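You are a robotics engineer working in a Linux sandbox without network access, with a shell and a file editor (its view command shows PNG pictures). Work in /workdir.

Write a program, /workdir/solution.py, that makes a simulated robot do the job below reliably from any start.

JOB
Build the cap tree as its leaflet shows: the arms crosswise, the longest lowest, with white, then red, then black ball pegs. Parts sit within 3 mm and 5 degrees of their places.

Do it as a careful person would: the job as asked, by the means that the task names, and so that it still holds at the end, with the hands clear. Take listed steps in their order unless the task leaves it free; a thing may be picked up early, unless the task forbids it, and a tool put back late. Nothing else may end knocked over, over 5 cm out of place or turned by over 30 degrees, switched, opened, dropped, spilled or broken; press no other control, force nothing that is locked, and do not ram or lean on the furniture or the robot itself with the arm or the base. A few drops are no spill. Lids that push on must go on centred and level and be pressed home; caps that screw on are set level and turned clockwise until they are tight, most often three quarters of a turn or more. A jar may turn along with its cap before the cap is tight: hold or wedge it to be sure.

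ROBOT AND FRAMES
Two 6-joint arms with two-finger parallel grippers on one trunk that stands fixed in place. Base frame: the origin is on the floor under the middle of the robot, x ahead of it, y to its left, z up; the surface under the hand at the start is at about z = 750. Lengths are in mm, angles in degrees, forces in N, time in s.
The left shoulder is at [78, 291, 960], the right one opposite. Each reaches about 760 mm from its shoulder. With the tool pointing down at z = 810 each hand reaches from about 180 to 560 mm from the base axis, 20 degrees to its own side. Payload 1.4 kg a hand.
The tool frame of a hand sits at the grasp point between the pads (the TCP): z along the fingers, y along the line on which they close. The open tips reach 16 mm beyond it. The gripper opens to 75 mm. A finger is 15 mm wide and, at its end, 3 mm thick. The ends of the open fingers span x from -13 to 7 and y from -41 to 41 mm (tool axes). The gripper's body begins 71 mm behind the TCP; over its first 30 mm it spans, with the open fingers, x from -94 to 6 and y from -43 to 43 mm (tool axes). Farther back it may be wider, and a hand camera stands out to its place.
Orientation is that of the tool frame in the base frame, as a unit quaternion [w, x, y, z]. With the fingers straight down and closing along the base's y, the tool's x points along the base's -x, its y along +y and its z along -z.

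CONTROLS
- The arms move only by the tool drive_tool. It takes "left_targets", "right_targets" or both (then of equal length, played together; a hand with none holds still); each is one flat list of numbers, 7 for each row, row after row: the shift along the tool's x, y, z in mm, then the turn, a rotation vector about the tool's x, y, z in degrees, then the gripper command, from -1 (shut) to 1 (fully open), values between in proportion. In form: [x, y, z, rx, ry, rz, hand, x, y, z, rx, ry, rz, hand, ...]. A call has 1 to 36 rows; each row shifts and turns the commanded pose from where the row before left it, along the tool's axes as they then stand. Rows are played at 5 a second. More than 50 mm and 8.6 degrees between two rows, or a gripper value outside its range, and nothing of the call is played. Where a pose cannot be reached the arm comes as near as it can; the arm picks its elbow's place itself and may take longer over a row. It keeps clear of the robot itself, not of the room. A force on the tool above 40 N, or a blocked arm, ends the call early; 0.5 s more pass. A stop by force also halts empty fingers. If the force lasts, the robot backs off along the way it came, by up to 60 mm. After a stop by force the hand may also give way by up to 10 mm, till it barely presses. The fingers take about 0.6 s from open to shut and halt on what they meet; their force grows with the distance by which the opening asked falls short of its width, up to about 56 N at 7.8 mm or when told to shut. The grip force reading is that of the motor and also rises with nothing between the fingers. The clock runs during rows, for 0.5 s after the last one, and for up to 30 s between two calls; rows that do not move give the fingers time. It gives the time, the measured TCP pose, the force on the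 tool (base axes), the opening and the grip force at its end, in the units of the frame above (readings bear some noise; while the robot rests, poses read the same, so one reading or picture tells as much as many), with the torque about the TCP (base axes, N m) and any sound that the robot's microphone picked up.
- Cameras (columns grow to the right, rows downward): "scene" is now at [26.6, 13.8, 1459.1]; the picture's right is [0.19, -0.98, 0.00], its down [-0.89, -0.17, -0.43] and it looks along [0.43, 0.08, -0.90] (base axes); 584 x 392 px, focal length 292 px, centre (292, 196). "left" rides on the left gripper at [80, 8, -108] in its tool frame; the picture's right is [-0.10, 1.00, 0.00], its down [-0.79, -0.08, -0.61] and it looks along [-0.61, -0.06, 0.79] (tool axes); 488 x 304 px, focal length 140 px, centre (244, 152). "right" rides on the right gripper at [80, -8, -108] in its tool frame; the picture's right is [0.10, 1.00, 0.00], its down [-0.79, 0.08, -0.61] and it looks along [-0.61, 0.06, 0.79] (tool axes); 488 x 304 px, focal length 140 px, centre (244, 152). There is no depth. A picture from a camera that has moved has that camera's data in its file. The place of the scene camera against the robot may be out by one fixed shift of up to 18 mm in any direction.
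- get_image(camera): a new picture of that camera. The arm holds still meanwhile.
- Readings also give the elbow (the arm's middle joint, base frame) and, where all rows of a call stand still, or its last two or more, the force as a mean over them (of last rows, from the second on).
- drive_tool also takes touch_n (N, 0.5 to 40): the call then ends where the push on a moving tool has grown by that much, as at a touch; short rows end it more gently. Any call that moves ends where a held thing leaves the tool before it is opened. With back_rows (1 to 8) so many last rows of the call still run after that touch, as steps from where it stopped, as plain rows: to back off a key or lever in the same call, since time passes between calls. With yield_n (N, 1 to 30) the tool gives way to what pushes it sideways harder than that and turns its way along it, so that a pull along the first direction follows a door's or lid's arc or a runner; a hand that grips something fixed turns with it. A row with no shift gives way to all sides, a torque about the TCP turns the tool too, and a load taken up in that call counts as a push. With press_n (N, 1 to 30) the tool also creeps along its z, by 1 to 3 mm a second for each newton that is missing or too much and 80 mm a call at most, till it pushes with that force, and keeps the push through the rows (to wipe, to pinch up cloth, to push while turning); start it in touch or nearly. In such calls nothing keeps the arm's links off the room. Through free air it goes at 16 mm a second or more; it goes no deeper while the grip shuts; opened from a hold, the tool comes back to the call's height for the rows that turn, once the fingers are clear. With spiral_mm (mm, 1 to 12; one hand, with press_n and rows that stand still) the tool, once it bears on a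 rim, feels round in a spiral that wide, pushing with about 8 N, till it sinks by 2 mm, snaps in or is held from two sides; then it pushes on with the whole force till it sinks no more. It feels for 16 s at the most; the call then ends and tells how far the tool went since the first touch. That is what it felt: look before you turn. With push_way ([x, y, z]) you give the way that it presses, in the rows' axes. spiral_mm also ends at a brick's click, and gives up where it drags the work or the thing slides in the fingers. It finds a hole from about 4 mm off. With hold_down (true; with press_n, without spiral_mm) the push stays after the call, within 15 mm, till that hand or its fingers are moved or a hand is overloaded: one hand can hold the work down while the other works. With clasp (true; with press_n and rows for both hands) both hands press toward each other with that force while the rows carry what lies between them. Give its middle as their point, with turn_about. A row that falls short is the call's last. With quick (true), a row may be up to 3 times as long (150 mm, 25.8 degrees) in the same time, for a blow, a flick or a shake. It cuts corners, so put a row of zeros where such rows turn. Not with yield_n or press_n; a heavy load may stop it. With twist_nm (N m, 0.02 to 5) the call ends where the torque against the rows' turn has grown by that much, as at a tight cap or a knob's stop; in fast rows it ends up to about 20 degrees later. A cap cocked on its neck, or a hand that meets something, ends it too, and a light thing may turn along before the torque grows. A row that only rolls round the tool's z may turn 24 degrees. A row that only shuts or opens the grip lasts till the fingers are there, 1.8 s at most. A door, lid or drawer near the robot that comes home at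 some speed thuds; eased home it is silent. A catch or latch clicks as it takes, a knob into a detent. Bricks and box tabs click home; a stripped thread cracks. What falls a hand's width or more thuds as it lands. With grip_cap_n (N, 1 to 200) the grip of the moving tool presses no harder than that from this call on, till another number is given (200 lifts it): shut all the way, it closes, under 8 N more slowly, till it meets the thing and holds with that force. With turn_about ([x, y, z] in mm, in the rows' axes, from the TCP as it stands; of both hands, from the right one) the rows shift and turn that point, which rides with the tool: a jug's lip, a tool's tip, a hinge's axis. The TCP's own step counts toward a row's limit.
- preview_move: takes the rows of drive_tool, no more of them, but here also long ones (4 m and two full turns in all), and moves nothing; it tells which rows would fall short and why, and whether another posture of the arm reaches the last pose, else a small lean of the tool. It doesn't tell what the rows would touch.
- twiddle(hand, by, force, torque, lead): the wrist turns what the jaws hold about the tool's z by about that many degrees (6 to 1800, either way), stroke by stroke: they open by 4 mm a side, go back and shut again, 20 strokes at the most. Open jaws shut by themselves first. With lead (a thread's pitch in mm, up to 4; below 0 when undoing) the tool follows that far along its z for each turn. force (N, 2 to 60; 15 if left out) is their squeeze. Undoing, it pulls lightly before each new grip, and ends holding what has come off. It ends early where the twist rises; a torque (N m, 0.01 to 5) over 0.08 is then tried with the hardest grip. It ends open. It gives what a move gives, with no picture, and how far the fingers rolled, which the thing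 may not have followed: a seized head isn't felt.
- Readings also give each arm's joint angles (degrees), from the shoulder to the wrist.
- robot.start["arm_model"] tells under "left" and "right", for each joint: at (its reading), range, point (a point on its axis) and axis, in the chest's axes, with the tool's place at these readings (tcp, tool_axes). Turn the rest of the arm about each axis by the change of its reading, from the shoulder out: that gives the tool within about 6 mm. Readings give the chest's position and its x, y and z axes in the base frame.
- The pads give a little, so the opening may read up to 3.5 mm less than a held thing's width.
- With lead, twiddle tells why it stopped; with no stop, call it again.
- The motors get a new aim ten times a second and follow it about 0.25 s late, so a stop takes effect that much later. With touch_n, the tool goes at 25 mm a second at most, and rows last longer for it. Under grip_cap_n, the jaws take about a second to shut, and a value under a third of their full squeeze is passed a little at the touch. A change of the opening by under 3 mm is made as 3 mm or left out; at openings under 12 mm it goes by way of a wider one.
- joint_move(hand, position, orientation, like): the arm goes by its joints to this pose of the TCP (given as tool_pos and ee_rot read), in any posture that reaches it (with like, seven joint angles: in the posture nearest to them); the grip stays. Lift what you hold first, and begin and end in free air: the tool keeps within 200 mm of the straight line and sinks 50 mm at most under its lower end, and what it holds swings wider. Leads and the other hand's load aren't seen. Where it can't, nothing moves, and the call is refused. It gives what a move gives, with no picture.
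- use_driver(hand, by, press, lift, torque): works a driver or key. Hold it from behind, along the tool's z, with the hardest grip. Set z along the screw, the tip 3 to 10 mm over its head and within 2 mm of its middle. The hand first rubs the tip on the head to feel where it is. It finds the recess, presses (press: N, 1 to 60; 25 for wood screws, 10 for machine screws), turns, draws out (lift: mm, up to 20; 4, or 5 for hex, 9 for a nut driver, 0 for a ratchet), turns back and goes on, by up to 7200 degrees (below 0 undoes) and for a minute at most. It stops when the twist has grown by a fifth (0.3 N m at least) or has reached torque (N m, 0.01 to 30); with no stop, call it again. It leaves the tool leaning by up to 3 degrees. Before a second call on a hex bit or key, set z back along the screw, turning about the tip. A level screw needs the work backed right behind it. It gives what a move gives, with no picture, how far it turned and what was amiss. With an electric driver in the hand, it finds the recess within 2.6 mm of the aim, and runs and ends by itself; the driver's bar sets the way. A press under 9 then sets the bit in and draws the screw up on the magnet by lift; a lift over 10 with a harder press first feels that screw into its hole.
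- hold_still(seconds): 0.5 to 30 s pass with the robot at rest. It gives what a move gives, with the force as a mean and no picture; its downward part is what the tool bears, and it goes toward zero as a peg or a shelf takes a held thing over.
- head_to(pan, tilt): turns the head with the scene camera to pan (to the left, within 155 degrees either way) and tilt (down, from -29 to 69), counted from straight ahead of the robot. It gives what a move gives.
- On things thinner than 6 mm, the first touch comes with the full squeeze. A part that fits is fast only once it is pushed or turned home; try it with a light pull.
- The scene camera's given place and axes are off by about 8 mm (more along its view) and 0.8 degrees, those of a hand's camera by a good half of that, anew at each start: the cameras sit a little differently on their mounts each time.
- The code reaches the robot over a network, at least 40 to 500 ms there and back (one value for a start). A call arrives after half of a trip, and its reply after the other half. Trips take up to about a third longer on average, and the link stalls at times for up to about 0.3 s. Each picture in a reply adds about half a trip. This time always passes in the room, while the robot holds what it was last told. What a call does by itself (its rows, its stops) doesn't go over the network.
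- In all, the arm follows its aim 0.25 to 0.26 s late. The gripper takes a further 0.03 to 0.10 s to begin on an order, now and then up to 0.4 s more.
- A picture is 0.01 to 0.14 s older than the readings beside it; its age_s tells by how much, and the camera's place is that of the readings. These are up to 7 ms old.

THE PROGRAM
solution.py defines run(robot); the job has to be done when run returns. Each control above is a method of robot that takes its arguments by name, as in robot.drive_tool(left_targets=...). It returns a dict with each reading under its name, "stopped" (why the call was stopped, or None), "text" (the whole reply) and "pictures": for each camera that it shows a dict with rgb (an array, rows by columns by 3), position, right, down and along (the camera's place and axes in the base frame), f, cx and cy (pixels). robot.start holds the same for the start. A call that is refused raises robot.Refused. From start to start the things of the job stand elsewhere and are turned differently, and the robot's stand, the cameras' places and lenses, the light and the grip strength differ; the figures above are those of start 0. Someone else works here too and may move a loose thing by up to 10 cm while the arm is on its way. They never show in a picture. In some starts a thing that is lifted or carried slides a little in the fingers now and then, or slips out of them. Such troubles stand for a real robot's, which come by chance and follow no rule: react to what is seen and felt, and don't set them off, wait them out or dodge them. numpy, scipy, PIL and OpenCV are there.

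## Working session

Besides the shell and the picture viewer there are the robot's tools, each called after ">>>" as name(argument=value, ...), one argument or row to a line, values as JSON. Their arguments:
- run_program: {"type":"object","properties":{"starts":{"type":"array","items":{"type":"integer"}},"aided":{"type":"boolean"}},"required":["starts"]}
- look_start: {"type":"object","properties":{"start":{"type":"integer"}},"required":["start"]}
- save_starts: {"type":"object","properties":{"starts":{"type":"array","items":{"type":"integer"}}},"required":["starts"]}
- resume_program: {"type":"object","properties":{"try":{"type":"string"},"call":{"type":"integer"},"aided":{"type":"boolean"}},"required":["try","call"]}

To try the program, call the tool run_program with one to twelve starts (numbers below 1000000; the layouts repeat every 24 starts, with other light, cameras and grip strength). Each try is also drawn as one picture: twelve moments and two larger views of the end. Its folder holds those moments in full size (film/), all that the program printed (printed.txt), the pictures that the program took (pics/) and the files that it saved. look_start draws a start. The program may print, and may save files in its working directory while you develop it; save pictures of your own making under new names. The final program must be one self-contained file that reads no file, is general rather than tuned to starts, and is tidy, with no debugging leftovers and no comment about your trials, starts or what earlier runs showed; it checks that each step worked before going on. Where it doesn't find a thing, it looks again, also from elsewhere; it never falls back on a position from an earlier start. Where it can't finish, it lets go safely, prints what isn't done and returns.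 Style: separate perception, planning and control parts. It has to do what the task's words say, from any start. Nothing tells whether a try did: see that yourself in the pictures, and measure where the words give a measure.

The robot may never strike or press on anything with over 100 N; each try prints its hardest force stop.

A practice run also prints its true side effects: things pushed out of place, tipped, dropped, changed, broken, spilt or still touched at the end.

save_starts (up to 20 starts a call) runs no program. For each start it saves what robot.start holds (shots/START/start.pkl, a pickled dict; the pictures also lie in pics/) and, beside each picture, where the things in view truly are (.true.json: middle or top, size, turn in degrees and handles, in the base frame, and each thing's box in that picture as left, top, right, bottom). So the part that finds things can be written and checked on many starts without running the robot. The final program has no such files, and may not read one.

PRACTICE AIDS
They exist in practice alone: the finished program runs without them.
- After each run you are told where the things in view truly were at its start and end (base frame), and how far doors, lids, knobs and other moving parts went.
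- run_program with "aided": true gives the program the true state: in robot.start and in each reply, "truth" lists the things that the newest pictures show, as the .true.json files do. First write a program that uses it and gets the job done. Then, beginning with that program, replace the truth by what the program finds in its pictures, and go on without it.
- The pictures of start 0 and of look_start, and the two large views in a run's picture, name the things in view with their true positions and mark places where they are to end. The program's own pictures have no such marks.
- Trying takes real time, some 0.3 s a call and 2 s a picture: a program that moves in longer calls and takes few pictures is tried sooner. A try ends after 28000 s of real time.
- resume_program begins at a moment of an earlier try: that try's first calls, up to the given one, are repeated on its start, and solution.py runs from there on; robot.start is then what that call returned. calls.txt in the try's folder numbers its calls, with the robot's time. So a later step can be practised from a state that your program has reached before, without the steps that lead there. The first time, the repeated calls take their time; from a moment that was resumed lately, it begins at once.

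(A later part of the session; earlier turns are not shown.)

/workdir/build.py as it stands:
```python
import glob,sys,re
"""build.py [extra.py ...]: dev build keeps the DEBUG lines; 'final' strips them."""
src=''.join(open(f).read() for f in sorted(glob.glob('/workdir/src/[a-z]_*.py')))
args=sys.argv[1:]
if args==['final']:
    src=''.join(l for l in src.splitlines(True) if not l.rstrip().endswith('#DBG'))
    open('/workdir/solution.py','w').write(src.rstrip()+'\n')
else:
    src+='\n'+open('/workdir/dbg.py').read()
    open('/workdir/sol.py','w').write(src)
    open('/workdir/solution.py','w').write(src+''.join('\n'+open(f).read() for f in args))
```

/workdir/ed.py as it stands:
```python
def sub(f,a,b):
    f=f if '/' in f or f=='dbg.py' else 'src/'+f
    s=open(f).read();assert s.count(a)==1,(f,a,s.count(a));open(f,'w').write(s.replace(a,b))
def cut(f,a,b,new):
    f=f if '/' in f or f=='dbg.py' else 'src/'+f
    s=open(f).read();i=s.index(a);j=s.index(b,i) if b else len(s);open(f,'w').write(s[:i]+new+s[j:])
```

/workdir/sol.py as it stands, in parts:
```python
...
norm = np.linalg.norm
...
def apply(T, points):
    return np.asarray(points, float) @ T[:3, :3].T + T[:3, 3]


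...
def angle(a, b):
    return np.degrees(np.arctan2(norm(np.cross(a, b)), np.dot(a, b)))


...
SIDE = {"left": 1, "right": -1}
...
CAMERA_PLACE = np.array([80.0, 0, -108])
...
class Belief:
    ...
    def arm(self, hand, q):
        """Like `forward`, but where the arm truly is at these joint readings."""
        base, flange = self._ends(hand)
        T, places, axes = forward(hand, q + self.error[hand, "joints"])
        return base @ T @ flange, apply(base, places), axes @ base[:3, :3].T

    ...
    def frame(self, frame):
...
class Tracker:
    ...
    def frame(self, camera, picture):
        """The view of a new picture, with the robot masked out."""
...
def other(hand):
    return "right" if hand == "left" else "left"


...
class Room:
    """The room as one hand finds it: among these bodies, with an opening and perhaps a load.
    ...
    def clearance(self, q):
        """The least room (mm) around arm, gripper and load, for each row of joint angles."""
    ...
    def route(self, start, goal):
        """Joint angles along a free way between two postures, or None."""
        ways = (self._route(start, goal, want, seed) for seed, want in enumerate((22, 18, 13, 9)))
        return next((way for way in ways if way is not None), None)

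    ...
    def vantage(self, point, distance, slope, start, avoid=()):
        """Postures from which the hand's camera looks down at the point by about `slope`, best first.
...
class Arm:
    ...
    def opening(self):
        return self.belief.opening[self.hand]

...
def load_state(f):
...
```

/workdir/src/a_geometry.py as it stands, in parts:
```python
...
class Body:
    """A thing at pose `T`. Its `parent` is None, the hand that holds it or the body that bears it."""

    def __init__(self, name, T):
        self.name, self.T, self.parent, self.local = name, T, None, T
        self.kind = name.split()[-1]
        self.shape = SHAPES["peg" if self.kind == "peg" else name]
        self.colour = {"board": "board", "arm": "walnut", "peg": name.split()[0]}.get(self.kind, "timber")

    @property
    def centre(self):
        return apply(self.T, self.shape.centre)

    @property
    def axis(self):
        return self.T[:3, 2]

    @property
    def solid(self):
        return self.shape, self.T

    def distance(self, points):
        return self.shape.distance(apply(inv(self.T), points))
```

```bash
cd /workdir && cat dbg.py t22.py; ls runs | tail -40; ls runs/017_start16 | head -50
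```

```text
import pickle as _pk
def draw(view,things,scale=2,crop=None,colour=(0,255,0)):
    im=cv2.resize(np.clip(130*view.light[...,::-1]**(1/GAMMA)*1.25,0,255).astype('uint8'),None,fx=scale,fy=scale,interpolation=cv2.INTER_CUBIC)
    if len(things):
        a,b=view.outline(things)
        for p,q in zip(view.project(a*.75+b*.25)[0],view.project(a*.25+b*.75)[0]):
            if abs(p-q).max()<40: cv2.line(im,tuple((((p+.5)*scale-.5)*16).astype(int)),tuple((((q+.5)*scale-.5)*16).astype(int)),colour,1,cv2.LINE_AA,4)
    if crop is not None: im=im[int(crop[1]*scale):int(crop[3]*scale),int(crop[0]*scale):int(crop[2]*scale)]
    return im
KIND={'tree foot':'foot','trunk block':'block','ball peg':'white peg','tree top':'top','cap tree board':'board','long arm':'long arm','medium arm':'medium arm','short arm':'short arm'}
def true_bodies(things,tilted=False):
    out=[]
    for t in things:
        if t['name'] in KIND and 'size' in t and (tilted or not t['tilt']):
            k=KIND[t['name']];c=np.array(t['centre']);c[2]=t['foot_top_z'][0]
            b=Body(k,pose(rot((t['yaw']+(90 if k=='board' else 0))*Z),c));b.truth=t;out.append(b)
    return out
np.set_printoptions(precision=1,suppress=True,linewidth=250)
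_LOG=[]
def note(*a):
    s=' '.join(('%.2f'%x if isinstance(x,float) else str(x)) for x in a)
    with open('log.txt','a') as f: f.write(s+'\n')
class NoClutter:
    def distance(self,p): return np.full(len(p),1e3)
def truth_of(r):
    t=r.get('truth') or []
    return t if isinstance(t,list) else t['things']
def why(P,hand,q):
    room=P.rooms[hand];T,places,axes=room.belief.arm(hand,q);centres,radii=link_spheres(places,axes);g=place_points(T,room.points);out=[]
    for nm,X_,r in(('grip',g,room.radii),('link',centres[:,:7],radii[:7]+4)):
        d=room.gaps(X_,r)
        if d.min()<9:
            i=np.unravel_index(d.argmin(),d.shape);p=X_[i];b=min(P.others,key=lambda b:b.distance(p));e=b.distance(p)-r[i[1]]
            out.append('%s@%d %s gap %.0f (%s %.0f, z %.0f)'%(nm,i[0],np.int32(room.points[i[1]]) if nm=='grip' else i[1],d.min(),b.name,e,p[2]))
    return 'm%.0f trunk %s '%(joint_margin(q).min(),np.int32(room._off_the_trunk(q).min(1)))+'; '.join(out)
def explain(P,T,rise=LIFT,own=0):
    for hand in SIDE:
        c=P.access(hand,T,rise,slice(None))+own;j,k=np.unravel_index(c.argmin(),c.shape)
        if not np.isfinite(c.min()): print('   ',hand,'no reach');continue
        at=T@P.turns[k]@P.grips.poses[j];G=P.grips.poses[j];q=P.belief.joints_for(hand,np.array([at,shifted(at,P.grips.retreat(at,T)),shifted(at,rise*Z)]))
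        print('   ',hand,'%.1f tilt %d'%(c.min(),np.degrees(np.arctan2(G[0,2],-G[2,2]))),'z',np.round(at[:3,2]*100),why(P,hand,q))
import time as _time
_N=[0];_T0=_time.time();_TRUE={}
def _ab(b): return b.name[0]+b.kind[0]
def _mid(b): return apply(b.T,[0,0,b.shape.height/2])
def _yaw(T): return np.degrees(np.arctan2(T[1,0],T[0,0]))
def _true(b,L,within=30):
    T=[t for t in L if 'size' in t and KIND.get(t['name'],' x').split()[-1]==b.kind and (b.kind!='arm' or t['name']==b.name)]
    t=min(T,key=lambda t:norm(_mid(b)-t['centre']),default=None)
    return t if t and norm(_mid(b)-t['centre'])<within else None
def _err(b,L):
    t=_true(b,L,45)
    if not t: return None
    return np.r_[_mid(b)-t['centre'],((_yaw(b.T)-t['yaw']+45)%90-45)*(b.kind!='peg'),angle(b.axis,Z)-t['tilt']]
def debug_trace(e):
    import traceback
    if not isinstance(e,Trouble): note('TROUBLE CRASH',traceback.format_exc());print(traceback.format_exc())
def debug_view(rig,view):
    _N[0]+=1
    cv2.imwrite('o%03d_%s.jpg'%(_N[0],view.camera),draw(view,[b.solid for b in rig.belief.bodies],2),[1,85])
    note('look',_N[0],view.camera,'t%d'%(_time.time()-_T0),'reg %.2f'%view.registration.quality,' '.join('%s:%d/%d%s'%(_ab(b),100*f.quality,100*f.colour,'!'*int(f.strayed)+'?'*(not f.found)) for b,f in view.fits.items() if f.size>5))
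    for t in rig.truth:
        if 'size' in t: _TRUE[t['name'],tuple(np.round(np.array(t['centre'])/10))]=t
def debug_body(rig,tag,b):
    e=_err(b,rig.truth or [])
    if e is None and tag[:4]=='take': e=_err(b,list(_TRUE.values()))
    e0=_err(rig.tracker.board,list(_TRUE.values()))
    note('  ',tag,b.name,b.centre,'tilt %d'%angle(b.axis,Z),'err',e if e is None or e0 is None else e-np.r_[e0[:2],0,0,0])
def debug_seat(rig,place,b,reply=None,tag='watch'):
    L=truth_of(reply) if reply else rig.truth;e,f=_err(b,L),_err(place.base,L);r=None
    if e is not None and f is not None:
        r=e-f;r[:3]-=np.radians(f[3])*np.cross(Z,_mid(b)-_mid(place.base))
    note('  ',tag,b.name,'off',place.offset(b,place.seat),'bt %.1f'%angle(place.base.axis,Z),'true',(_true(place.base,L,45) or {}).get('tilt'),'relerr',r)
def debug_move(m,goal):
    G=m.grip;at=m.body.T@G;to=m.place.T@(np.eye(4) if m.turn is None else m.turn)@G
    note('MOVE',m.body.name,m.body.centre,m.hand,'cost %.1f'%m.cost,'SHOVE'*(m.turn is None)+'direct' if m.place is goal else 'SHOVE '*(m.turn is None)+ 'stop %s t%d'%(m.place.T[:3,3],angle(m.place.T[:3,2],Z)),'griptilt %d'%angle(G[:3,2],-Z),'op %d'%m.grips.opening,'z',np.round(at[:3,2]*100),np.round(to[:3,2]*100))
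def debug_state(job,tag=None):
    if not hasattr(job.scout,'clutter'): return
    B=job.belief;ix=lambda k:B.bodies.index(k) if isinstance(k,Body) else k
    _pk.dump(dict(P=B.P,slots={ix(k):v for k,v in B.slots.items()},error={k:v for k,v in B.error.items() if not isinstance(k,Body)},joints=B.joints,opening=B.opening,mount=B.mount,
        bodies=[(b.name,b.T,b.local,ix(b.parent)) for b in B.bodies],field=np.float16(job.scout.clutter.field),boxes=job.scout.clutter.boxes,places=[(p.local,ix(p.part) if p.part in B.bodies else None) for p in job.places]),open('state%s.pkl'%(tag or 's%d'%job.scout.surveys),'wb'))
def trim(C):
    solid=C.field<0
    for T in C.boxes: solid[CLEAR_BOX.distance(at_level(apply(inv(T),C.cells[:,:,0])[...,:2],100.))<30,13:]=False
    C.field=8*np.where(solid,.5-distance_transform_edt(solid),distance_transform_edt(~solid)-.5)
def load_state(f):
    d=_pk.load(open(f,'rb'));B=Belief.__new__(Belief);B.bodies=[Body(n,T) for n,T,_,_ in d['bodies']];ob=lambda k:B.bodies[k] if isinstance(k,int) else k
    for b,(_,_,l,p) in zip(B.bodies,d['bodies']): b.local,b.parent=l,ob(p)
    B.P,B.error,B.joints,B.opening,B.mount=d['P'],d['error'],d['joints'],d['opening'],d['mount'];B.slots={ob(k):v for k,v in d['slots'].items()}
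    C=Clutter();C.field=np.float64(d['field']);C.boxes=d['boxes'];trim(C);S=Space();S.set_clutter(C);places=[]
    if d['places']:
        places=tree_places(B.of_kind('foot')[0],_yaw(d['places'][0][0]))
        for p,(_,k) in zip(places,d['places']): p.part=ob(k)
    return B,C,S,places
def debug_end(job):
    job.rig.look('scene')
    for p in job.places:
        if p.part: note('END',p.name,p.offset(p.part,p.T),p.offset(p.part,p.seat))
    if job.rig.truth:
        L=list({(t['name'],tuple(t['centre'])):t for c in('scene','left','right') for t in truth_of(job.rig.robot.get_image(camera=c)) if 'size' in t}.values())
        ts=[(p,_true(p.part,L)) for p in job.places if p.part];f=_true(job.belief.of_kind('foot')[0],L);out=[]
        for k in range(0,len(ts)-3,4):
            a,b=ts[k+2][1],ts[k+3][1]
            if a and b and f: d=np.array(a['centre'])-b['centre'];out.append('%.1f/%.1f'%((np.degrees(np.arctan2(d[1],d[0]))-f['yaw']+45)%90-45,ts[k][0].offset(ts[k][0].part,ts[k][0].T)[5]))
        note('TRUE yaw',*out,'tilt',max([t['tilt'] for _,t in ts if t]+[0]),'unmatched',sum(not t for _,t in ts),'foot %.1f'%_err(job.belief.of_kind('foot')[0],L)[3] if f else '')
    print('pics',_N[0],'t',int(_time.time()-_T0))
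from sol import *
import time,sys
B,C,S,places=load_state(sys.argv[1])
b=B.of_kind('medium arm')[0];pl=(places or tree_places(B.of_kind("foot")[0],0))[4]
for h in SIDE: B.moved(h,forward(h,PARKED[h])[0])
for it in range(3):
    P=Planner(B,S,B.bodies,b);t=time.time();m=P.bring(pl);print(m.cost,m.turn is None,b.T[:3,3],m.place.T[:3,3],'%.0fs'%(time.time()-t))
    T=b.T@m.grip;q=B.joints_for(m.hand,shifted(T,m.grips.retreat(T,b.T)));room=Room(B,S,P.others+[b],m.hand,m.grips.opening);t=time.time()
    path=room.route(PARKED[m.hand],q);print('  in',T[:3,3],T[:3,2]*10,None if path is None else (len(path),room.clearance(path).min()),'%.1fs'%(time.time()-t))
    if m.place is pl: break
    B.displace(b,m.place.T,spread(1,1))
011_start23
012_start24
012_start26
012_start28
012_start29
012_start34
012_start36
012_start38
012_start39
012_start41
012_start43
012_start44
012_start46
013_start44
014_start44
015_start24
015_start41
015_start44
016_start0
016_start1
016_start2
016_start3
016_start4
016_start5
016_start6
016_start7
017_start10
017_start11
017_start12
017_start13
017_start14
017_start15
017_start16
017_start17
017_start19
017_start29
017_start8
017_start9
018_start29
019_start29
calls.txt
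film
film.png
log.txt
o001_left.jpg
o002_left.jpg
o003_right.jpg
o004_right.jpg
o005_right.jpg
o006_right.jpg
o007_right.jpg
o008_right.jpg
o009_right.jpg
o010_right.jpg
o011_right.jpg
o012_right.jpg
o013_left.jpg
o014_left.jpg
o015_left.jpg
o016_left.jpg
o017_left.jpg
o018_left.jpg
o019_left.jpg
o020_left.jpg
o021_left.jpg
o022_left.jpg
o023_left.jpg
o024_left.jpg
o025_right.jpg
o026_right.jpg
o027_right.jpg
o028_right.jpg
o029_right.jpg
o030_right.jpg
o031_right.jpg
o032_right.jpg
o033_right.jpg
o034_right.jpg
o035_right.jpg
o036_right.jpg
o037_right.jpg
o038_right.jpg
o039_right.jpg
o040_right.jpg
o041_right.jpg
o042_right.jpg
o043_right.jpg
o044_right.jpg
o045_right.jpg
o046_right.jpg
```

```bash
cd /workdir && export OMP_NUM_THREADS=1 && python3 - <<'E'
from ed import *
sub('a_geometry.py','''    """A thing at pose `T`. Its `parent` is None, the hand that holds it or the body that bears it."""

    def __init__(self, name, T):
        self.name, self.T, self.parent, self.local = name, T, None, T
''','''    """A thing at pose `T`. Its `parent` is None, the hand that holds it or the body that bears it.

    `merit` tells how plainly it was seen when it was found.
    """

    def __init__(self, name, T):
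        self.name, self.T, self.parent, self.local, self.merit = name, T, None, T, 1.0
''')
E
python3 build.py && python3 lint.py solution.py; ls runs/017_start16/*.pkl; grep -n "MISS\|cross" runs/017_start16/log.txt | head -30; cat src/d_belief.py
```

```text
attr? room.min 1589
attr? room.argmax 2424
attr? (share * place).sum 663
runs/017_start16/states1.pkl
runs/017_start16/states2.pkl
runs/017_start16/statet65.pkl
runs/017_start16/statet84.pkl
91:MISS long arm 0 0 0
105:MISS long arm 0 0 0
121:MISS long arm 0 0 0
135:MISS long arm -1.80 0 0
278:MISS white peg 0 0 0
297:MISS white peg 0 0 0
315:MISS white peg 0 0 0
334:MISS white peg -1.80 0 0
353:MISS white peg 1.80 0 0
373:MISS white peg 0 1.50 2
393:MISS white peg 0 -1.50 -2
412:MISS white peg 0 0 0
431:MISS white peg -3.30 0 0
450:MISS white peg 3.30 0 0
469:MISS white peg 1.80 1.80 -2
487:MISS white peg -1.80 -1.80 2
505:MISS white peg 1.80 -1.80 0
524:MISS white peg -1.80 1.80 0
551:MISS white peg 0 0 0
565:MISS white peg 0 0 0
580:MISS white peg 0 0 0
599:MISS white peg -1.80 0 0
761:MISS white peg 0 0 0
780:MISS white peg 0 0 0
983:MISS red peg 0 0 0
1002:MISS red peg 0 0 0
1020:MISS red peg 0 0 0
1098:MISS red peg 0 0 0
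# =============================================================================
# Perception: what is believed about the robot and the things
# =============================================================================

ARM_ERRORS = {"base": spread(7, 1.2), "joints": np.diag([1.0, 2, 2, 2, 2, 2]) ** 2, "flange": spread(2, 0.5),
              "drift": spread(1.5, 0.25), "mount": spread(4, 0.6)}
ORIGIN = np.zeros(3)


def tool_reading(reply, hand):
    w, x, y, z = reply[f"{hand}_ee_rot"]
    return pose(Rotation.from_quat([x, y, z, w]).as_matrix(), reply[f"{hand}_tool_pos"])


def to_base(T, centre, pivot):
    """Matrix that restates a twist about `centre` of frame T as one about the pivot in base axes."""
    return carry_over(pivot - apply(T, centre)) @ np.kron(np.eye(2), T[:3, :3])


class Belief:
    """A Kalman filter over the poses of the things and the errors of the arms and cameras.

    Each source of error has six terms. `sway` says how they move a frame: a hand, a camera
    ("camera", name) or a body.
    """

    def __init__(self, start):
        self.P, self.slots, self.error, self.bodies = np.zeros((0, 0)), {}, {}, []
        self.joints, self.opening, self.mount = {}, {}, {}
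        for hand in SIDE:
            for name, covariance in ARM_ERRORS.items():
                self._open((hand, name), covariance)
            self.mount[hand] = inv(tool_reading(start, hand)) @ camera_pose(start["pictures"][hand])
        self._open(("scene", "mount"), spread(13, 1.0))
        self.mount["scene"] = camera_pose(start["pictures"]["scene"])
        self.read(start)

    def _open(self, key, covariance):
        n = len(self.P)
        self.slots[key], self.error[key] = slice(n, n + 6), np.zeros(6)
        self.P = np.pad(self.P, (0, 6))
        self.P[n:, n:] = covariance

    def add(self, body, covariance, seen_by=None):
        """Take in a body; the covariance is about its centre, in base axes, as against `seen_by`."""
        self._open(body, np.zeros((6, 6)))
        self.bodies.append(body)
        if seen_by:
            self._restate(body, self.sway(seen_by, body.centre))
        self.loosen(body, covariance)

    def forget(self, body):
        self.bodies.remove(body)
        gone = self.slots.pop(body)
        self.P = np.delete(np.delete(self.P, gone, 0), gone, 1)
        self.slots = {key: slice(6 * k, 6 * k + 6) for k, key in enumerate(self.slots)}

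    def loosen(self, body, covariance):
        """Allow for the body having moved by a twist about its centre (base axes)."""
        A = np.kron(np.eye(2), body.T[:3, :3].T)
        self.P[self.slots[body], self.slots[body]] += A @ covariance @ A.T

    def _restate(self, body, sway):
        F = np.eye(len(self.P))
        F[self.slots[body]] = np.kron(np.eye(2), body.T[:3, :3].T) @ sway
        self.P = F @ self.P @ F.T

    def attach(self, body, parent):
        """Let the body ride with another parent from now on."""
        self._restate(body, self.sway(body, body.centre) - self.sway(parent, body.centre))
        body.parent, body.local = parent, inv(self.frame(parent)) @ body.T

    def displace(self, body, T, covariance):
        """Take in that the body has moved, to about T."""
        body.local = inv(self.frame(body.parent)) @ T
        self._refresh()
        self.loosen(body, covariance)

    def family(self, body):
        """The body and all that it bears."""
        return [body] + [member for rider in self.riders(body) for member in self.family(rider)]

    def of_kind(self, name):
        return [body for body in self.bodies if name in (body.name, body.kind)]

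    def riders(self, parent):
        return [body for body in self.bodies if body.parent == parent]

    # ---- the arms

    def read(self, reply):
        for hand in SIDE:
            self.opening[hand] = reply[f"{hand}_finger_gap"]
            self.moved(hand, tool_reading(reply, hand))

    def moved(self, hand, reading):
        q, drift = inverse(hand, reading), self.slots[hand, "drift"]
        keep = np.exp(-norm(q - self.joints.get(hand, q)) / 30)
        self.P[drift] *= keep
        self.P[:, drift] *= keep
        self.P[drift, drift] += (1 - keep ** 2) * ARM_ERRORS["drift"]
        self.error[hand, "drift"] *= keep
        self.joints[hand] = q
        self._refresh()

    def _ends(self, hand):
        return (twist(self.error[hand, "base"], SHOULDER[hand]),
                twist(self.error[hand, "flange"] + self.error[hand, "drift"], ORIGIN))

    def arm(self, hand, q):
        """Like `forward`, but where the arm truly is at these joint readings."""
        base, flange = self._ends(hand)
        T, places, axes = forward(hand, q + self.error[hand, "joints"])
        return base @ T @ flange, apply(base, places), axes @ base[:3, :3].T

    def joints_for(self, hand, T):
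        """The joint readings at which the tool truly is at T."""
        base, flange = self._ends(hand)
        return inverse(hand, inv(base) @ T @ inv(flange)) - self.error[hand, "joints"]

    # ---- frames

    def frame(self, frame):
        if frame is None:
            return np.eye(4)
        if isinstance(frame, Body):
            return self.frame(frame.parent) @ frame.local
        if frame in SIDE:
            return self.arm(frame, self.joints[frame])[0]
        name = frame[1]
        return self.frame(name if name in SIDE else None) @ self.mount[name] @ twist(self.error[name, "mount"], ORIGIN)

    def sway(self, frame, pivot):
        """The frame's twist about the pivot for each error term."""
        H = np.zeros((6, len(self.P)))
        if isinstance(frame, Body):
            H = self.sway(frame.parent, pivot)
            H[:, self.slots[frame]] = to_base(frame.T, frame.shape.centre, pivot)
        elif frame in SIDE:
            T, places, axes = self.arm(frame, self.joints[frame])
            H[:, self.slots[frame, "base"]] = carry_over(pivot - SHOULDER[frame])
            H[:, self.slots[frame, "joints"]] = np.c_[np.radians(np.cross(axes, pivot - places)), axes].T
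            H[:, self.slots[frame, "flange"]] = H[:, self.slots[frame, "drift"]] = to_base(T, ORIGIN, pivot)
        elif frame is not None:
            name = frame[1]
            H = self.sway(name if name in SIDE else None, pivot)
            H[:, self.slots[name, "mount"]] = to_base(self.frame(frame), ORIGIN, pivot)
        return H

    def between(self, frame, other, pivot):
        """Sway and covariance of one frame against another."""
        H = self.sway(frame, pivot) - self.sway(other, pivot)
        return H, H @ self.P @ H.T

    def _refresh(self):
        for body in self.bodies:
            body.T = self.frame(body)

    # ---- learning

    def learn(self, H, information, pull, floor):
        """Take in a measured twist H x, given in information form, with a floor under its noise."""
        soften = np.linalg.inv(np.eye(len(H)) + information @ floor)
        information, pull = soften @ information, soften @ pull
        gain = self.P @ H.T @ np.linalg.inv(np.eye(len(H)) + information @ H @ self.P @ H.T)
        change = gain @ pull
        self.P = self.P - gain @ information @ H @ self.P
        self.P = (self.P + self.P.T) / 2
        for key, slot in self.slots.items():
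            if isinstance(key, Body):
                key.local = key.local @ twist(change[slot], key.shape.centre)
            else:
                self.error[key] += change[slot]
        self._refresh()

    def settle(self, H, values, deviations):
        """Take in that H x has these values, each within its deviation."""
        weights = np.diag(np.asarray(deviations, float) ** -2)
        self.learn(H, weights, weights @ values, 0 * weights)
```

```bash
cd /workdir && cat src/h_plans.py
```

```text
# =============================================================================
# Planning: the tree, and how each part gets to its place
# =============================================================================

LEVELS = [("long arm", "white peg", "block"), ("medium arm", "red peg", "block"), ("short arm", "black peg", "top")]
PART_NAMES = ["foot"] + [name for arm, peg, cap in LEVELS for name in (arm, cap, peg, peg)]
# For each kind: its width in the grip, the turns about its axis that leave it the same, how deep
# it goes into its seat, and the tool's tilt against it that shows the hand's camera both.
WIDTH = {"arm": TIMBER, "block": TIMBER, "top": 47.4, "peg": 37.4}
SYMMETRY = {"arm": 2, "block": 4, "top": 4, "peg": 24}
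DEPTH = {"arm": TENON_LENGTH, "block": TENON_LENGTH - ARM_THICK, "top": TENON_LENGTH - ARM_THICK, "peg": PIN_LENGTH}
BEST_TILT = {"arm": 20, "block": 33, "top": 33, "peg": 28}
JAW_ROOM, STANDOFF, LIFT, HOVER, PUSH_GAP = 18.0, 55.0, 25.0, 14.0, 8.0
DETOUR_COST, HOPELESS = 3.0, 40.0


def turns(count):
    return poses(spin(2, np.arange(count) * 360 / count), 0)


def aloft(T):
    return T[2, 3] > BOARD_Z + 75


def lift_from(T):
    """How far a part at this pose must rise to be free."""
    return TENON_LENGTH + 8 if aloft(T) else LIFT


class Grips:
    """Tool poses in a part's frame. `hold` is the cost of each as a hold, `seat` its cost for seating the part.

    The open hand comes and goes along its fingers and upward, or if `steep` a short way straight up.
    """

    def __init__(self, kind, G, hold, opening, steep=False):
        self.poses, self.hold, self.opening, self.steep = G, hold, opening, steep
        askew = np.degrees(np.arccos(np.clip(G[:, 2, :3] @ tool_axes(0, BEST_TILT[kind])[2], -1, 1)))
        crooked = (kind in ("block", "arm")) & (np.abs(G[:, :2, 1]).max(1) < np.cos(np.radians(7)))
        lopsided = (kind == "arm") * np.maximum(np.abs(G[:, 0, 3]) - 55, 0)
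        self.seat = (askew / (17 if kind == "peg" else 25)) ** 2 + (lopsided / 12) ** 2 + HOPELESS * crooked

    def retreat(self, tools, T):
        """The step back from the part at pose T, for tool poses (..., 4, 4)."""
        way = Z - (0 if self.steep else 2) * tools[..., :3, 2]
        return way / norm(way, axis=-1, keepdims=True) * STANDOFF * (0.6 if self.steep or aloft(T) else 1)

    @classmethod
    def sift(cls, name, grips, opening, steep=False):
        """Those of the (pose, cost) grips in which only the pads touch the part."""
        body = Body(name, np.eye(4))
        G, hold = np.array([grip for grip, _ in grips]), np.array([cost for _, cost in grips])
        spheres = gripper_spheres(opening - JAW_ROOM)
        room = body.shape.distance(place_points(G, spheres[:, :3])) - spheres[:, 3]
        fits = (room.min(1) > -1) & (room[:, spheres[:, 2] < -60].min(1) > 6)
        return cls(body.kind, G[fits], hold[fits], opening, steep)


def present_grip(body, grips):
    """The grip in which a body is held, once it was taken with one of these."""
    return Grips(body.kind, inv(body.local)[None], np.zeros(1), grips.opening, grips.steep)


def arm_grip(tilt, x, height, lean=0):
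    """Across an arm, `x` from its middle, with the lowest fingertip at that height over its underside."""
    R = rot(lean * X) @ tool_axes(0, tilt)
    tips = np.array(list(product((FINGER_BACK, FINGER[0, 2]), (1, -1), FINGER[:1, 0]))) * [1, (TIMBER + JAW_ROOM) / 2, 1]
    z = height - (tips @ R.T)[:, 2].min()
    return pose(R, [x, np.tan(np.radians(lean)) * (ARM_THICK / 2 - z), z])


def plain_grips(name):
    """Grips with the jaws square to a part's faces, or across its ball."""
    kind, grips = name.split()[-1], []
    if kind == "arm":
        for tilt, x, height in product(range(-20, 51, 5), (0, -25, 25, -50, 50), (2.5, 5)):
            grips.append((arm_grip(tilt, x, height), (x / 30) ** 2 + (height - 2.5) / 2))
    else:
        heights = {"block": (50, 38), "top": (52,), "peg": (42,)}[kind]
        leans = {"block": (0,), "top": (0, -20, 20), "peg": (0, -15, 15, -30, 30)}[kind]
        for heading, tilt, lean, z, back in product(range(0, 90, 15 if kind == "top" else 90), range(-60, 111, 10),
                                                    leans, heights, (0, 5)):
            R = tool_axes(heading, tilt) @ rot(lean * X)
            grips.append((pose(R, z * Z + R @ [1.5, 0, -back]), back / 10 + (heights[0] - z) / 40 + (lean / 40) ** 2))
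    return Grips.sift(name, grips, WIDTH[kind] + JAW_ROOM)


def rough_block_grips():
    """Grips a little askew, for fetching a block that no plain grip reaches."""
    grips = []
    for roll, lean, tilt, z, back in product((0, -10, 10, -20, 20), (0, -12, 12, -24, 24), range(-130, 131, 10),
                                             (26, 40, 56), (2, 8)):
        if abs(roll) + abs(lean) < 35 and abs(tilt) >= 50:
            R = rot(roll * Z) @ rot(lean * X) @ tool_axes(0, tilt)
            grips.append((pose(R, z * Z + R @ [1.5, 0, -back]), (roll / 16) ** 2 + (lean / 18) ** 2 + back / 16))
    return Grips.sift("block", grips, TIMBER + JAW_ROOM + 12)


def rough_arm_grips(name):
    """Grips far from the middle or leaning sideways, for fetching an arm that no plain grip reaches."""
    offsets = [end * x for end in (1, -1) for x in np.arange(ARM_LENGTH[name] / 2 - 12, 5, -9)]
    grips = [(arm_grip(tilt, x, 2.5 - abs(lean) / 10, lean), (x / 80) ** 2 + (lean / 8) ** 2)
             for tilt, x, lean in product(range(-30, 51, 5), offsets, (0, 9, -9))]
    return Grips.sift(name, grips, TIMBER + JAW_ROOM, steep=True)


def pushing_grips(name):
    """Poses of the shut fingers, flat side on, just behind an arm's end."""
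    tips = np.array([[FINGER_BACK, 0, FINGER[0, 0]], [FINGER[0, 2], 0, FINGER[0, 0]]])
    grips, hold = [], []
    for heading, tilt, lean in product((90, -90), range(-30, 46, 5), (0, 10, 20)):
        R = rot(lean * Y) @ tool_axes(heading, tilt)
        ends = tips @ R.T
        tip = np.array([-ARM_LENGTH[name] / 2 - PUSH_GAP - 5 - lean / 5, 0, 3.5 + np.ptp(ends[:, 2]) / 2])
        grips.append(pose(R, tip - ends.mean(0)))
        hold.append(lean / 20)
    return Grips("arm", np.array(grips), np.array(hold), 0.0)


GRIPS = {name: plain_grips(name) for name in PART_NAMES[1:]}
ROUGH_GRIPS = {"block": rough_block_grips(), **{name: rough_arm_grips(name) for name in ARM_LENGTH}}


class Place:
    """Where a part can be set: at pose `local` on a support, `depth` mm deep, or on the ground.

    A place of the tree has the foot as its support, and may be borne by the part at another place.
    """

    def __init__(self, name, support, local, depth=0.0, bearer=None):
        self.name, self.support, self.local, self.depth = name, support, local, depth
        self.bearer, self.part = bearer, None

    @property
    def T(self):
        return self.support.T @ self.local

    @property
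    def base(self):
        """The body that takes the part."""
        return self.bearer.part if self.bearer else self.support

    @property
    def seat(self):
        """The place as its bearer truly stands, turned toward the plan's heading as far as the play allows."""
        if not self.bearer:
            return self.T
        off = self.bearer.offset(self.bearer.part, self.bearer.T)
        return twist(off, self.bearer.T[:3, 3]) @ self.T @ pose(rot(-np.clip(off[5], -1.5, 1.5) * Z))

    def offset(self, body, T):
        """The twist from this place's pose T to the body, for the nearest of the body's equal poses."""
        gaps = [gap_between(turned, body.T, T[:3, 3]) for turned in T @ turns(SYMMETRY[body.kind])]
        gap = min(gaps, key=lambda g: norm(g[3:]))
        if body.kind == "peg":
            gap[3:] = rotvec(turn_onto(T[:3, 2], body.axis))
        return gap


def tree_places(foot, heading):
    """The tree's places in the leaflet's order."""
    places, post = [], None

    def add(name, local, bearer):
        places.append(Place(name, foot, local, DEPTH[name.split()[-1]], bearer))
        return places[-1]

    for level, (arm, peg, cap) in enumerate(LEVELS):
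        T = pose(rot((heading + 90 * level) * Z), (90 + 86 * level) * Z)
        crossbar = add(arm, T, post)
        post = add(cap, T @ pose(p=ARM_THICK * Z), post)
        for end in (1, -1):
            add(peg, T @ pose(p=[end * (ARM_LENGTH[arm] / 2 - HOLE_INSET), 0, ARM_THICK - PIN_LENGTH]), crossbar)
    return places


class Move:
    """One hand takes the body at `grip`, one of `grips`, and sets it at `place`, turned by `turn` (own frame).

    Without a turn, the hand pushes it there.
    """

    def __init__(self, cost, body=None, hand=None, grip=None, grips=None, place=None, turn=None):
        self.cost, self.body, self.hand, self.grip, self.grips = cost, body, hand, grip, grips
        self.place, self.turn = place, turn


class Planner:
    """Chooses hands and grips for one body, among the other bodies as they stand."""

    def __init__(self, belief, space, bodies, body, grips=None):
        self.belief, self.space, self.body, self.others = belief, space, body, [b for b in bodies if b is not body]
        self.grips, self.turns = grips or GRIPS[body.name], turns(SYMMETRY[body.kind])
        self.rooms = {hand: Room(belief, space, self.others, hand, self.grips.opening) for hand in SIDE}
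        rough = not grips and ROUGH_GRIPS.get(body.name)
        self.rough = rough and Planner(belief, space, bodies, body, rough)

    def access(self, hand, T, rise, wanted):
        """Cost (grip, turn) of having the hand on the body at pose T, for the `wanted` grips.

        It counts the joints' margin and the room around the hand (there, backed off, and risen),
        whether the hand's camera has the body in sight, and earlier trouble in such a posture.
        """
        cost = np.full((len(self.grips.poses), len(self.turns)), np.inf)
        at = (T @ self.turns)[None] @ self.grips.poses[wanted, None]
        stations = np.repeat(at[:, :, None], 3, 2)
        stations[:, :, 1, :3, 3] += self.grips.retreat(at, T)
        stations[:, :, 2, 2, 3] += rise
        q = self.belief.joints_for(hand, stations)
        margin = joint_margin(q).min(-1)
        some = np.where(margin > (1.2 if self.body.parent in SIDE else 3), (np.maximum(22 - margin, 0) / 12) ** 2, np.inf)
        reached = np.isfinite(some)
        if reached.any():
            room = self.rooms[hand]
            clear = room.clearance(q[reached].reshape(-1, 6)).reshape(-1, 3)
            some[reached] += (np.maximum(9 - clear.min(1), 0) / 4) ** 2 + np.clip(25 - clear[:, 1], 0, 25) / 30
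            some[reached] += self.space.aversion(hand, at[reached])
            middle = apply(T, self.body.shape.centre)
            some[reached] += 1.5 * sum(room.hidden(middle, stations[reached][:, k]) for k in (0, 1))
        cost[wanted] = some
        return cost

    def take(self, hand, T=None, wanted=slice(None)):
        if T is None and self.body.parent in SIDE:
            return np.where((np.arange(len(self.turns)) == 0) & (hand == self.body.parent), 0, np.inf)[None]
        T = self.body.T if T is None else T
        return self.access(hand, T, lift_from(T), wanted)

    def least_take(self, T=None):
        """The cost of the easiest way to take the body, with a rough grip if need be."""
        cost = min((self.take(hand, T).min(1) + self.grips.hold).min() for hand in SIDE)
        return min(cost, 1 + self.rough.least_take(T)) if self.rough and cost > 3 else cost

    def put(self, hand, place, wanted=slice(None)):
        """Like `take`, for setting the body down; with the grips' own costs."""
        own = self.grips.hold + self.grips.seat * (place.depth > 0)
        skin = apply(place.T, self.body.shape.skin)
        loose = [b for b in self.others if b.parent is None and b.kind not in ("board", "foot")]
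        if any(norm(b.centre - place.T[:3, 3]) < 250 and b.distance(skin).min() < 3 for b in loose):
            own = own + HOPELESS
        return self.access(hand, place.T, place.depth + HOVER, wanted) + own[:, None]

    def _join(self, hand, take, put, place):
        """The cheapest move for these costs at both ends."""
        total = take.min(1) + put.min(1)
        j = total.argmin()
        first, last = self.turns[take[j].argmin()], self.turns[put[j].argmin()]
        return Move(total[j], self.body, hand, first @ self.grips.poses[j], self.grips, place, last @ inv(first))

    def direct(self, place):
        """The cheapest way to bring the body to the place in one grip."""
        takes = {hand: self.take(hand) for hand in SIDE}
        return cheapest(self._join(hand, take, self.put(hand, place, take.min(1) < HOPELESS), place) for hand, take in takes.items())

    def stops(self):
        """Free places where the body can wait: holes of the rack, then spots on the board and the table."""
        body, room, rng = self.body, self.rooms["left"], np.random.default_rng(0)
        board, lying = room.board, BLOBS[body.kind][3]
        if body.kind == "peg":
            holes = [Place(body.name, board, pose(p=[x, y, 10]), PIN_LENGTH) for x, y in RACK_HOLES]
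            yield from (hole for hole in holes if room.distance(apply(hole.T, [body.shape.centre]))[0] > 32)
        here = inv(board.T) @ body.T
        for k in range(4000):
            heading, spot = rng.integers(24) * 15, rng.uniform([-140, -480], [120, 400])
            if body.kind == "arm" and k % 3 == 0:
                heading = np.degrees(np.arctan2(here[1, 0], here[0, 0])) + rng.normal(0, 8)
                spot = rng.normal(here[:2, 3], 70)
            R = rot(heading * Z) @ rot(lying * (body.kind == "peg" or rng.random() < 0.4) * Y)
            shadow = (body.shape.skin - body.shape.centre) @ R.T + [*spot, 0]
            outside = board.shape.distance(at_level(shadow[:, :2], 4.0))
            on_board = (outside < -3).mean() > (0.8 if body.kind == "arm" else 0.999)
            on_rack = (board.shape.distance(at_level(shadow[:, :2], 22.0)) < 13).any()
            if not on_rack and (on_board or outside.min() > 10) and shadow[:, 0].min() > -170:
                middle = (shadow - body.shape.skin @ R.T)[0, :2]
                height = 8 * on_board - (np.vstack(body.shape.hulls) @ R.T)[:, 2].min()
                place = Place(body.name, board, pose(R, [*middle, height]))
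                if room.distance(apply(place.T, body.shape.skin)).min() > (16 if on_board else 45):
                    yield place

    def detour(self, place, limit, later, leeway=5.0):
        """The best move to a stop from which the body can reach the place, there as planner `later` finds it.

        Only grips within `leeway` of the least cost are tried, and the more stops the larger it is.
        """
        best = Move(limit)
        takes, puts = {hand: self.take(hand) for hand in SIDE}, {hand: later.put(hand, place) for hand in SIDE}
        least = min(take.min() for take in takes.values()), min(put.min() for put in puts.values())
        for stop in islice(self.stops(), int(leeway * (8 if self.body.kind == "peg" else 32))):
            spare = min(best.cost - DETOUR_COST - sum(least), leeway)
            if spare < 0.7:
                break
            second = min((later.take(hand, stop.T, put.min(1) < least[1] + spare).min(1) + put.min(1)).min()
                         for hand, put in puts.items())
            if second < least[1] + spare:
                first = cheapest(self._join(hand, take, self.put(hand, stop, take.min(1) < least[0] + spare), stop)
                                 for hand, take in takes.items())
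                first.cost += DETOUR_COST + second + 0.5 * (stop.depth == 0)
                best = cheapest([best, first])
        return best

    def fetch(self, place, limit, later=None):
        """Like `detour`. If that does badly: with rough grips, more widely, or to a stop that will do for now."""
        best = Move(limit)
        for leeway, then, extra in ((5, later or self, 0), (5, self, DETOUR_COST + 1), (15, later or self, 0)):
            for planner in filter(None, (self, self.rough)):
                if best.cost > DETOUR_COST + (1 if planner is self and leeway == 5 else 6) + extra:
                    move = planner.detour(place, best.cost - extra, then, leeway)
                    move.cost += extra
                    best = cheapest([best, move]) if move.body else best
        return best

    def set_down(self):
        """The easiest move of a held body to any free spot on the ground, or to just above one."""
        spots, best = [stop for stop in islice(self.stops(), 200) if not stop.depth], Move(HOPELESS)
        for rise in (0, 5, 10, 18):
            move = cheapest(self.direct(Place(s.name, s.support, shifted(s.local, rise * Z))) for s in spots)
            move.cost += rise
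            best = cheapest([best, move])
            if best.cost < rise + 6:
                break
        return best

    def shove(self):
        """The best push along an arm's length, to where a grip reaches it."""
        body, board, moves = self.body, self.rooms["left"].board, []
        pusher = Planner(self.belief, self.space, self.others, body, pushing_grips(body.name))
        for k, turn in enumerate(self.turns):
            for length in range(30, 101, 10):
                T = body.T @ pose(p=length * turn[:3, 0])
                skin, stop = apply(T, body.shape.skin), Place(body.name, board, inv(board.T) @ T)
                room = min(self.rooms["left"].distance(skin).min(), board.distance(skin + 5 * Z).min() + 4)
                if room < 4 or apply(inv(board.T), skin)[:, 0].min() < -200:
                    break
                for hand in SIDE:
                    cost = (pusher.take(hand) + pusher.take(hand, T))[:, k] + pusher.grips.hold + length / 50
                    if cost.min() < HOPELESS:
                        grip = turn @ pusher.grips.poses[cost.argmin()]
                        total = cost.min() + self.least_take(T) + 2 * DETOUR_COST
                        moves.append(Move(total, body, hand, grip, pusher.grips, stop))
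        return cheapest(moves)

    def bring(self, place):
        """The next move toward the place: all the way, or to a stop if that gives a better grip."""
        direct = self.direct(place)
        best = cheapest([direct, self.fetch(place, direct.cost - 1)])
        if self.body.kind == "arm" and best.cost > 11:
            best = cheapest([best, self.shove(), self.rough.direct(place)])
        return best


def cheapest(moves):
    return min([move for move in moves if move.body and move.cost < HOPELESS], key=lambda move: move.cost, default=Move(HOPELESS))


class Rehearsal:
    """The rest of the build thought through: which part goes where, and which must be fetched early."""

    def __init__(self, belief, space, places):
        self.belief, self.space, self.places = belief, space, [place for place in places if not place.part]
        self.parts, self.early, self.costs = {}, [], {}
        for name in sorted({place.name for place in self.places}, key=lambda name: (name != "block", name)):
            self._assign(name)
        for place in self.places:
            if self.costs[place] > DETOUR_COST + 3 and self.early:
                self.costs[place] = min(self.costs[place], self._rate(self.parts[place], place)[0])
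        self.cost = sum(self.costs.values())

    def planner(self, body, place):
        """A planner for the body among the things as they will stand when the place's turn has come."""
        done = self.places[:self.places.index(place)]
        later = {p.name for p in self.places if p not in done and p is not place}
        gone = [self.parts.get(p) for p in done] + self.early
        bodies = [b for b in self.belief.bodies if b not in gone and (b.parent or b.name in later or b.kind in ("board", "foot"))]
        ghosts = [Body(p.name, p.T) for p in done]
        for ghost in ghosts:
            ghost.parent = place.support
        return Planner(self.belief, self.space, bodies + ghosts, body)

    def _rate(self, body, place):
        """The cost of bringing the body to the place in its turn, and whether to fetch it early for that."""
        then = self.planner(body, place)
        takes, puts = [then.take(hand) for hand in SIDE], [then.put(hand, place) for hand in SIDE]
        by_stop = DETOUR_COST + 1 + np.min(puts)
        cost = min(HOPELESS, *((take.min(1) + put.min(1)).min() for take, put in zip(takes, puts)))
        if cost > by_stop:
            cost = min(cost, by_stop + then.least_take())
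        if cost > by_stop + 1.5:
            now = Planner(self.belief, self.space, [b for b in self.belief.bodies if b not in self.early], body)
            early = by_stop + 1 + now.least_take()
            if early < cost:
                return early, True
        return cost, False

    def _assign(self, name):
        places = [place for place in self.places if place.name == name]
        parts = [body for body in self.belief.of_kind(name) if body.parent is None]
        rated = {(body, place): self._rate(body, place) for body in parts for place in places}
        pairs = min((list(zip(order, places)) for order in permutations(parts)), key=lambda pairs: sum(rated[p][0] for p in pairs))
        for body, place in pairs:
            self.parts[place], self.costs[place] = body, rated[body, place][0]
            self.early += [body] * rated[body, place][1]
```

```bash
cd /workdir && export OMP_NUM_THREADS=1 && cat > t23.py <<'E'
from sol import *
import time,sys
B,C,S,places=load_state(sys.argv[1])
held=[b for b in B.bodies if b.parent in SIDE];print([(b.name,b.parent,b.centre) for b in held])
b=held[0];hand=b.parent;helper=other(hand)
pl=min(places,key=lambda p:norm(p.T[:3,3]-b.T[:3,3]));point=apply(pl.seat,(pl.depth+8)*Z);print(pl.name,point)
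room=Room(B,S,B.bodies,helper,B.opening[helper],None,B.joints[hand])
eye=B.frame(("camera",hand))[:3,3];start=B.joints[helper]
print('park',start,room.clearance(start[None]))
for d,s in((205,28),(260,35),(320,40)):
    t=time.time();q=room.vantage(point,d,s,start,[eye]);print(d,s,len(q),'%.1fs'%(time.time()-t))
    for g in q[:4]:
        T=B.arm(helper,g)[0];e=apply(T,CAMERA_PLACE);t=time.time();p=room.route(start,g)
        print('   ',e,'angle %d'%angle(e-point,eye-point),'slope %d'%(90-angle(e-point,Z)),room.clearance(g[None]),None if p is None else len(p),'%.1fs'%(time.time()-t))
E
python3 t23.py runs/017_start16/statet65.pkl; grep -c cross old/src_ctx6/m_handling.py; diff old/src_ctx6/m_handling.py src/m_handling.py | head -120
```

```text
[('white peg', 'right', array([259.5, -14.9, 906.3]))]
white peg [260.8 -18.1 870.6]
park [-39.4 -12.4 110.   72.   73.1 -57.6] [203.8]
205 28 0 0.0s
260 35 0 0.0s
320 40 2 0.0s
    [241.8 277.3 992. ] angle 65 slope 22 [20.2] 32 0.0s
    [318.9 272.2 992. ] angle 77 slope 22 [31.2] 34 0.0s
8
27,29c27,29
<     def pick(self, grip):
<         """Take the body at this grip and lift it."""
<         arm, body, planned = self.arm, self.body, self.body.T
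---
>     def _reach(self, grip):
>         """Bring the hand to this grip on the body, by sight."""
>         body, planned = self.body, self.body.T
33c33
<             return shifted(T, share * self.grips.standoff * (0.6 if aloft(body.T) else 1) * retreat(T[:3, :3]))
---
>             return shifted(T, share * self.grips.retreat(T, body.T))
36c36
<         arm.set_opening(self.grips.opening)
---
>         self.arm.set_opening(self.grips.opening)
41c41,59
<             arm.settle(tool(share), within)
---
>             self.arm.settle(tool(share), within)
> 
>     def shove(self, grip, place):
>         """Push the body along the ground to the place, and see where it has got to."""
>         arm, body = self.arm, self.body
>         self._reach(grip)
>         slack = spread((5, 6, 0.3), (0.3, 0.3, 4), body.T[:3, :3])
>         way = place.T[:3, 3] - body.T[:3, 3]
>         self.belief.displace(body, place.T, slack)
>         arm.slide(shifted(arm.tool, way + PUSH_GAP * unit(way)), 5.0)
>         arm.slide(shifted(arm.tool, -PUSH_GAP * unit(way)))
>         self.get_clear()
>         self.tracker.recapture(self.rig.look(self.hand), body, 4 * slack)
>         debug_body(self.rig, "shoved", body)  #DBG
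> 
>     def pick(self, grip):
>         """Take the body at this grip and lift it."""
>         arm, body = self.arm, self.body
>         self._reach(grip)
43c61
<         arm.slide(shifted(arm.tool, lift_from(planned) * Z))
---
>         arm.slide(shifted(arm.tool, lift_from(body.T) * Z))
230c248
<         way = Z * 35 if self.holding else self.grips.standoff * retreat(T[:3, :3])
---
>         way = Z * 35 if self.holding else self.grips.retreat(T, np.eye(4))
```

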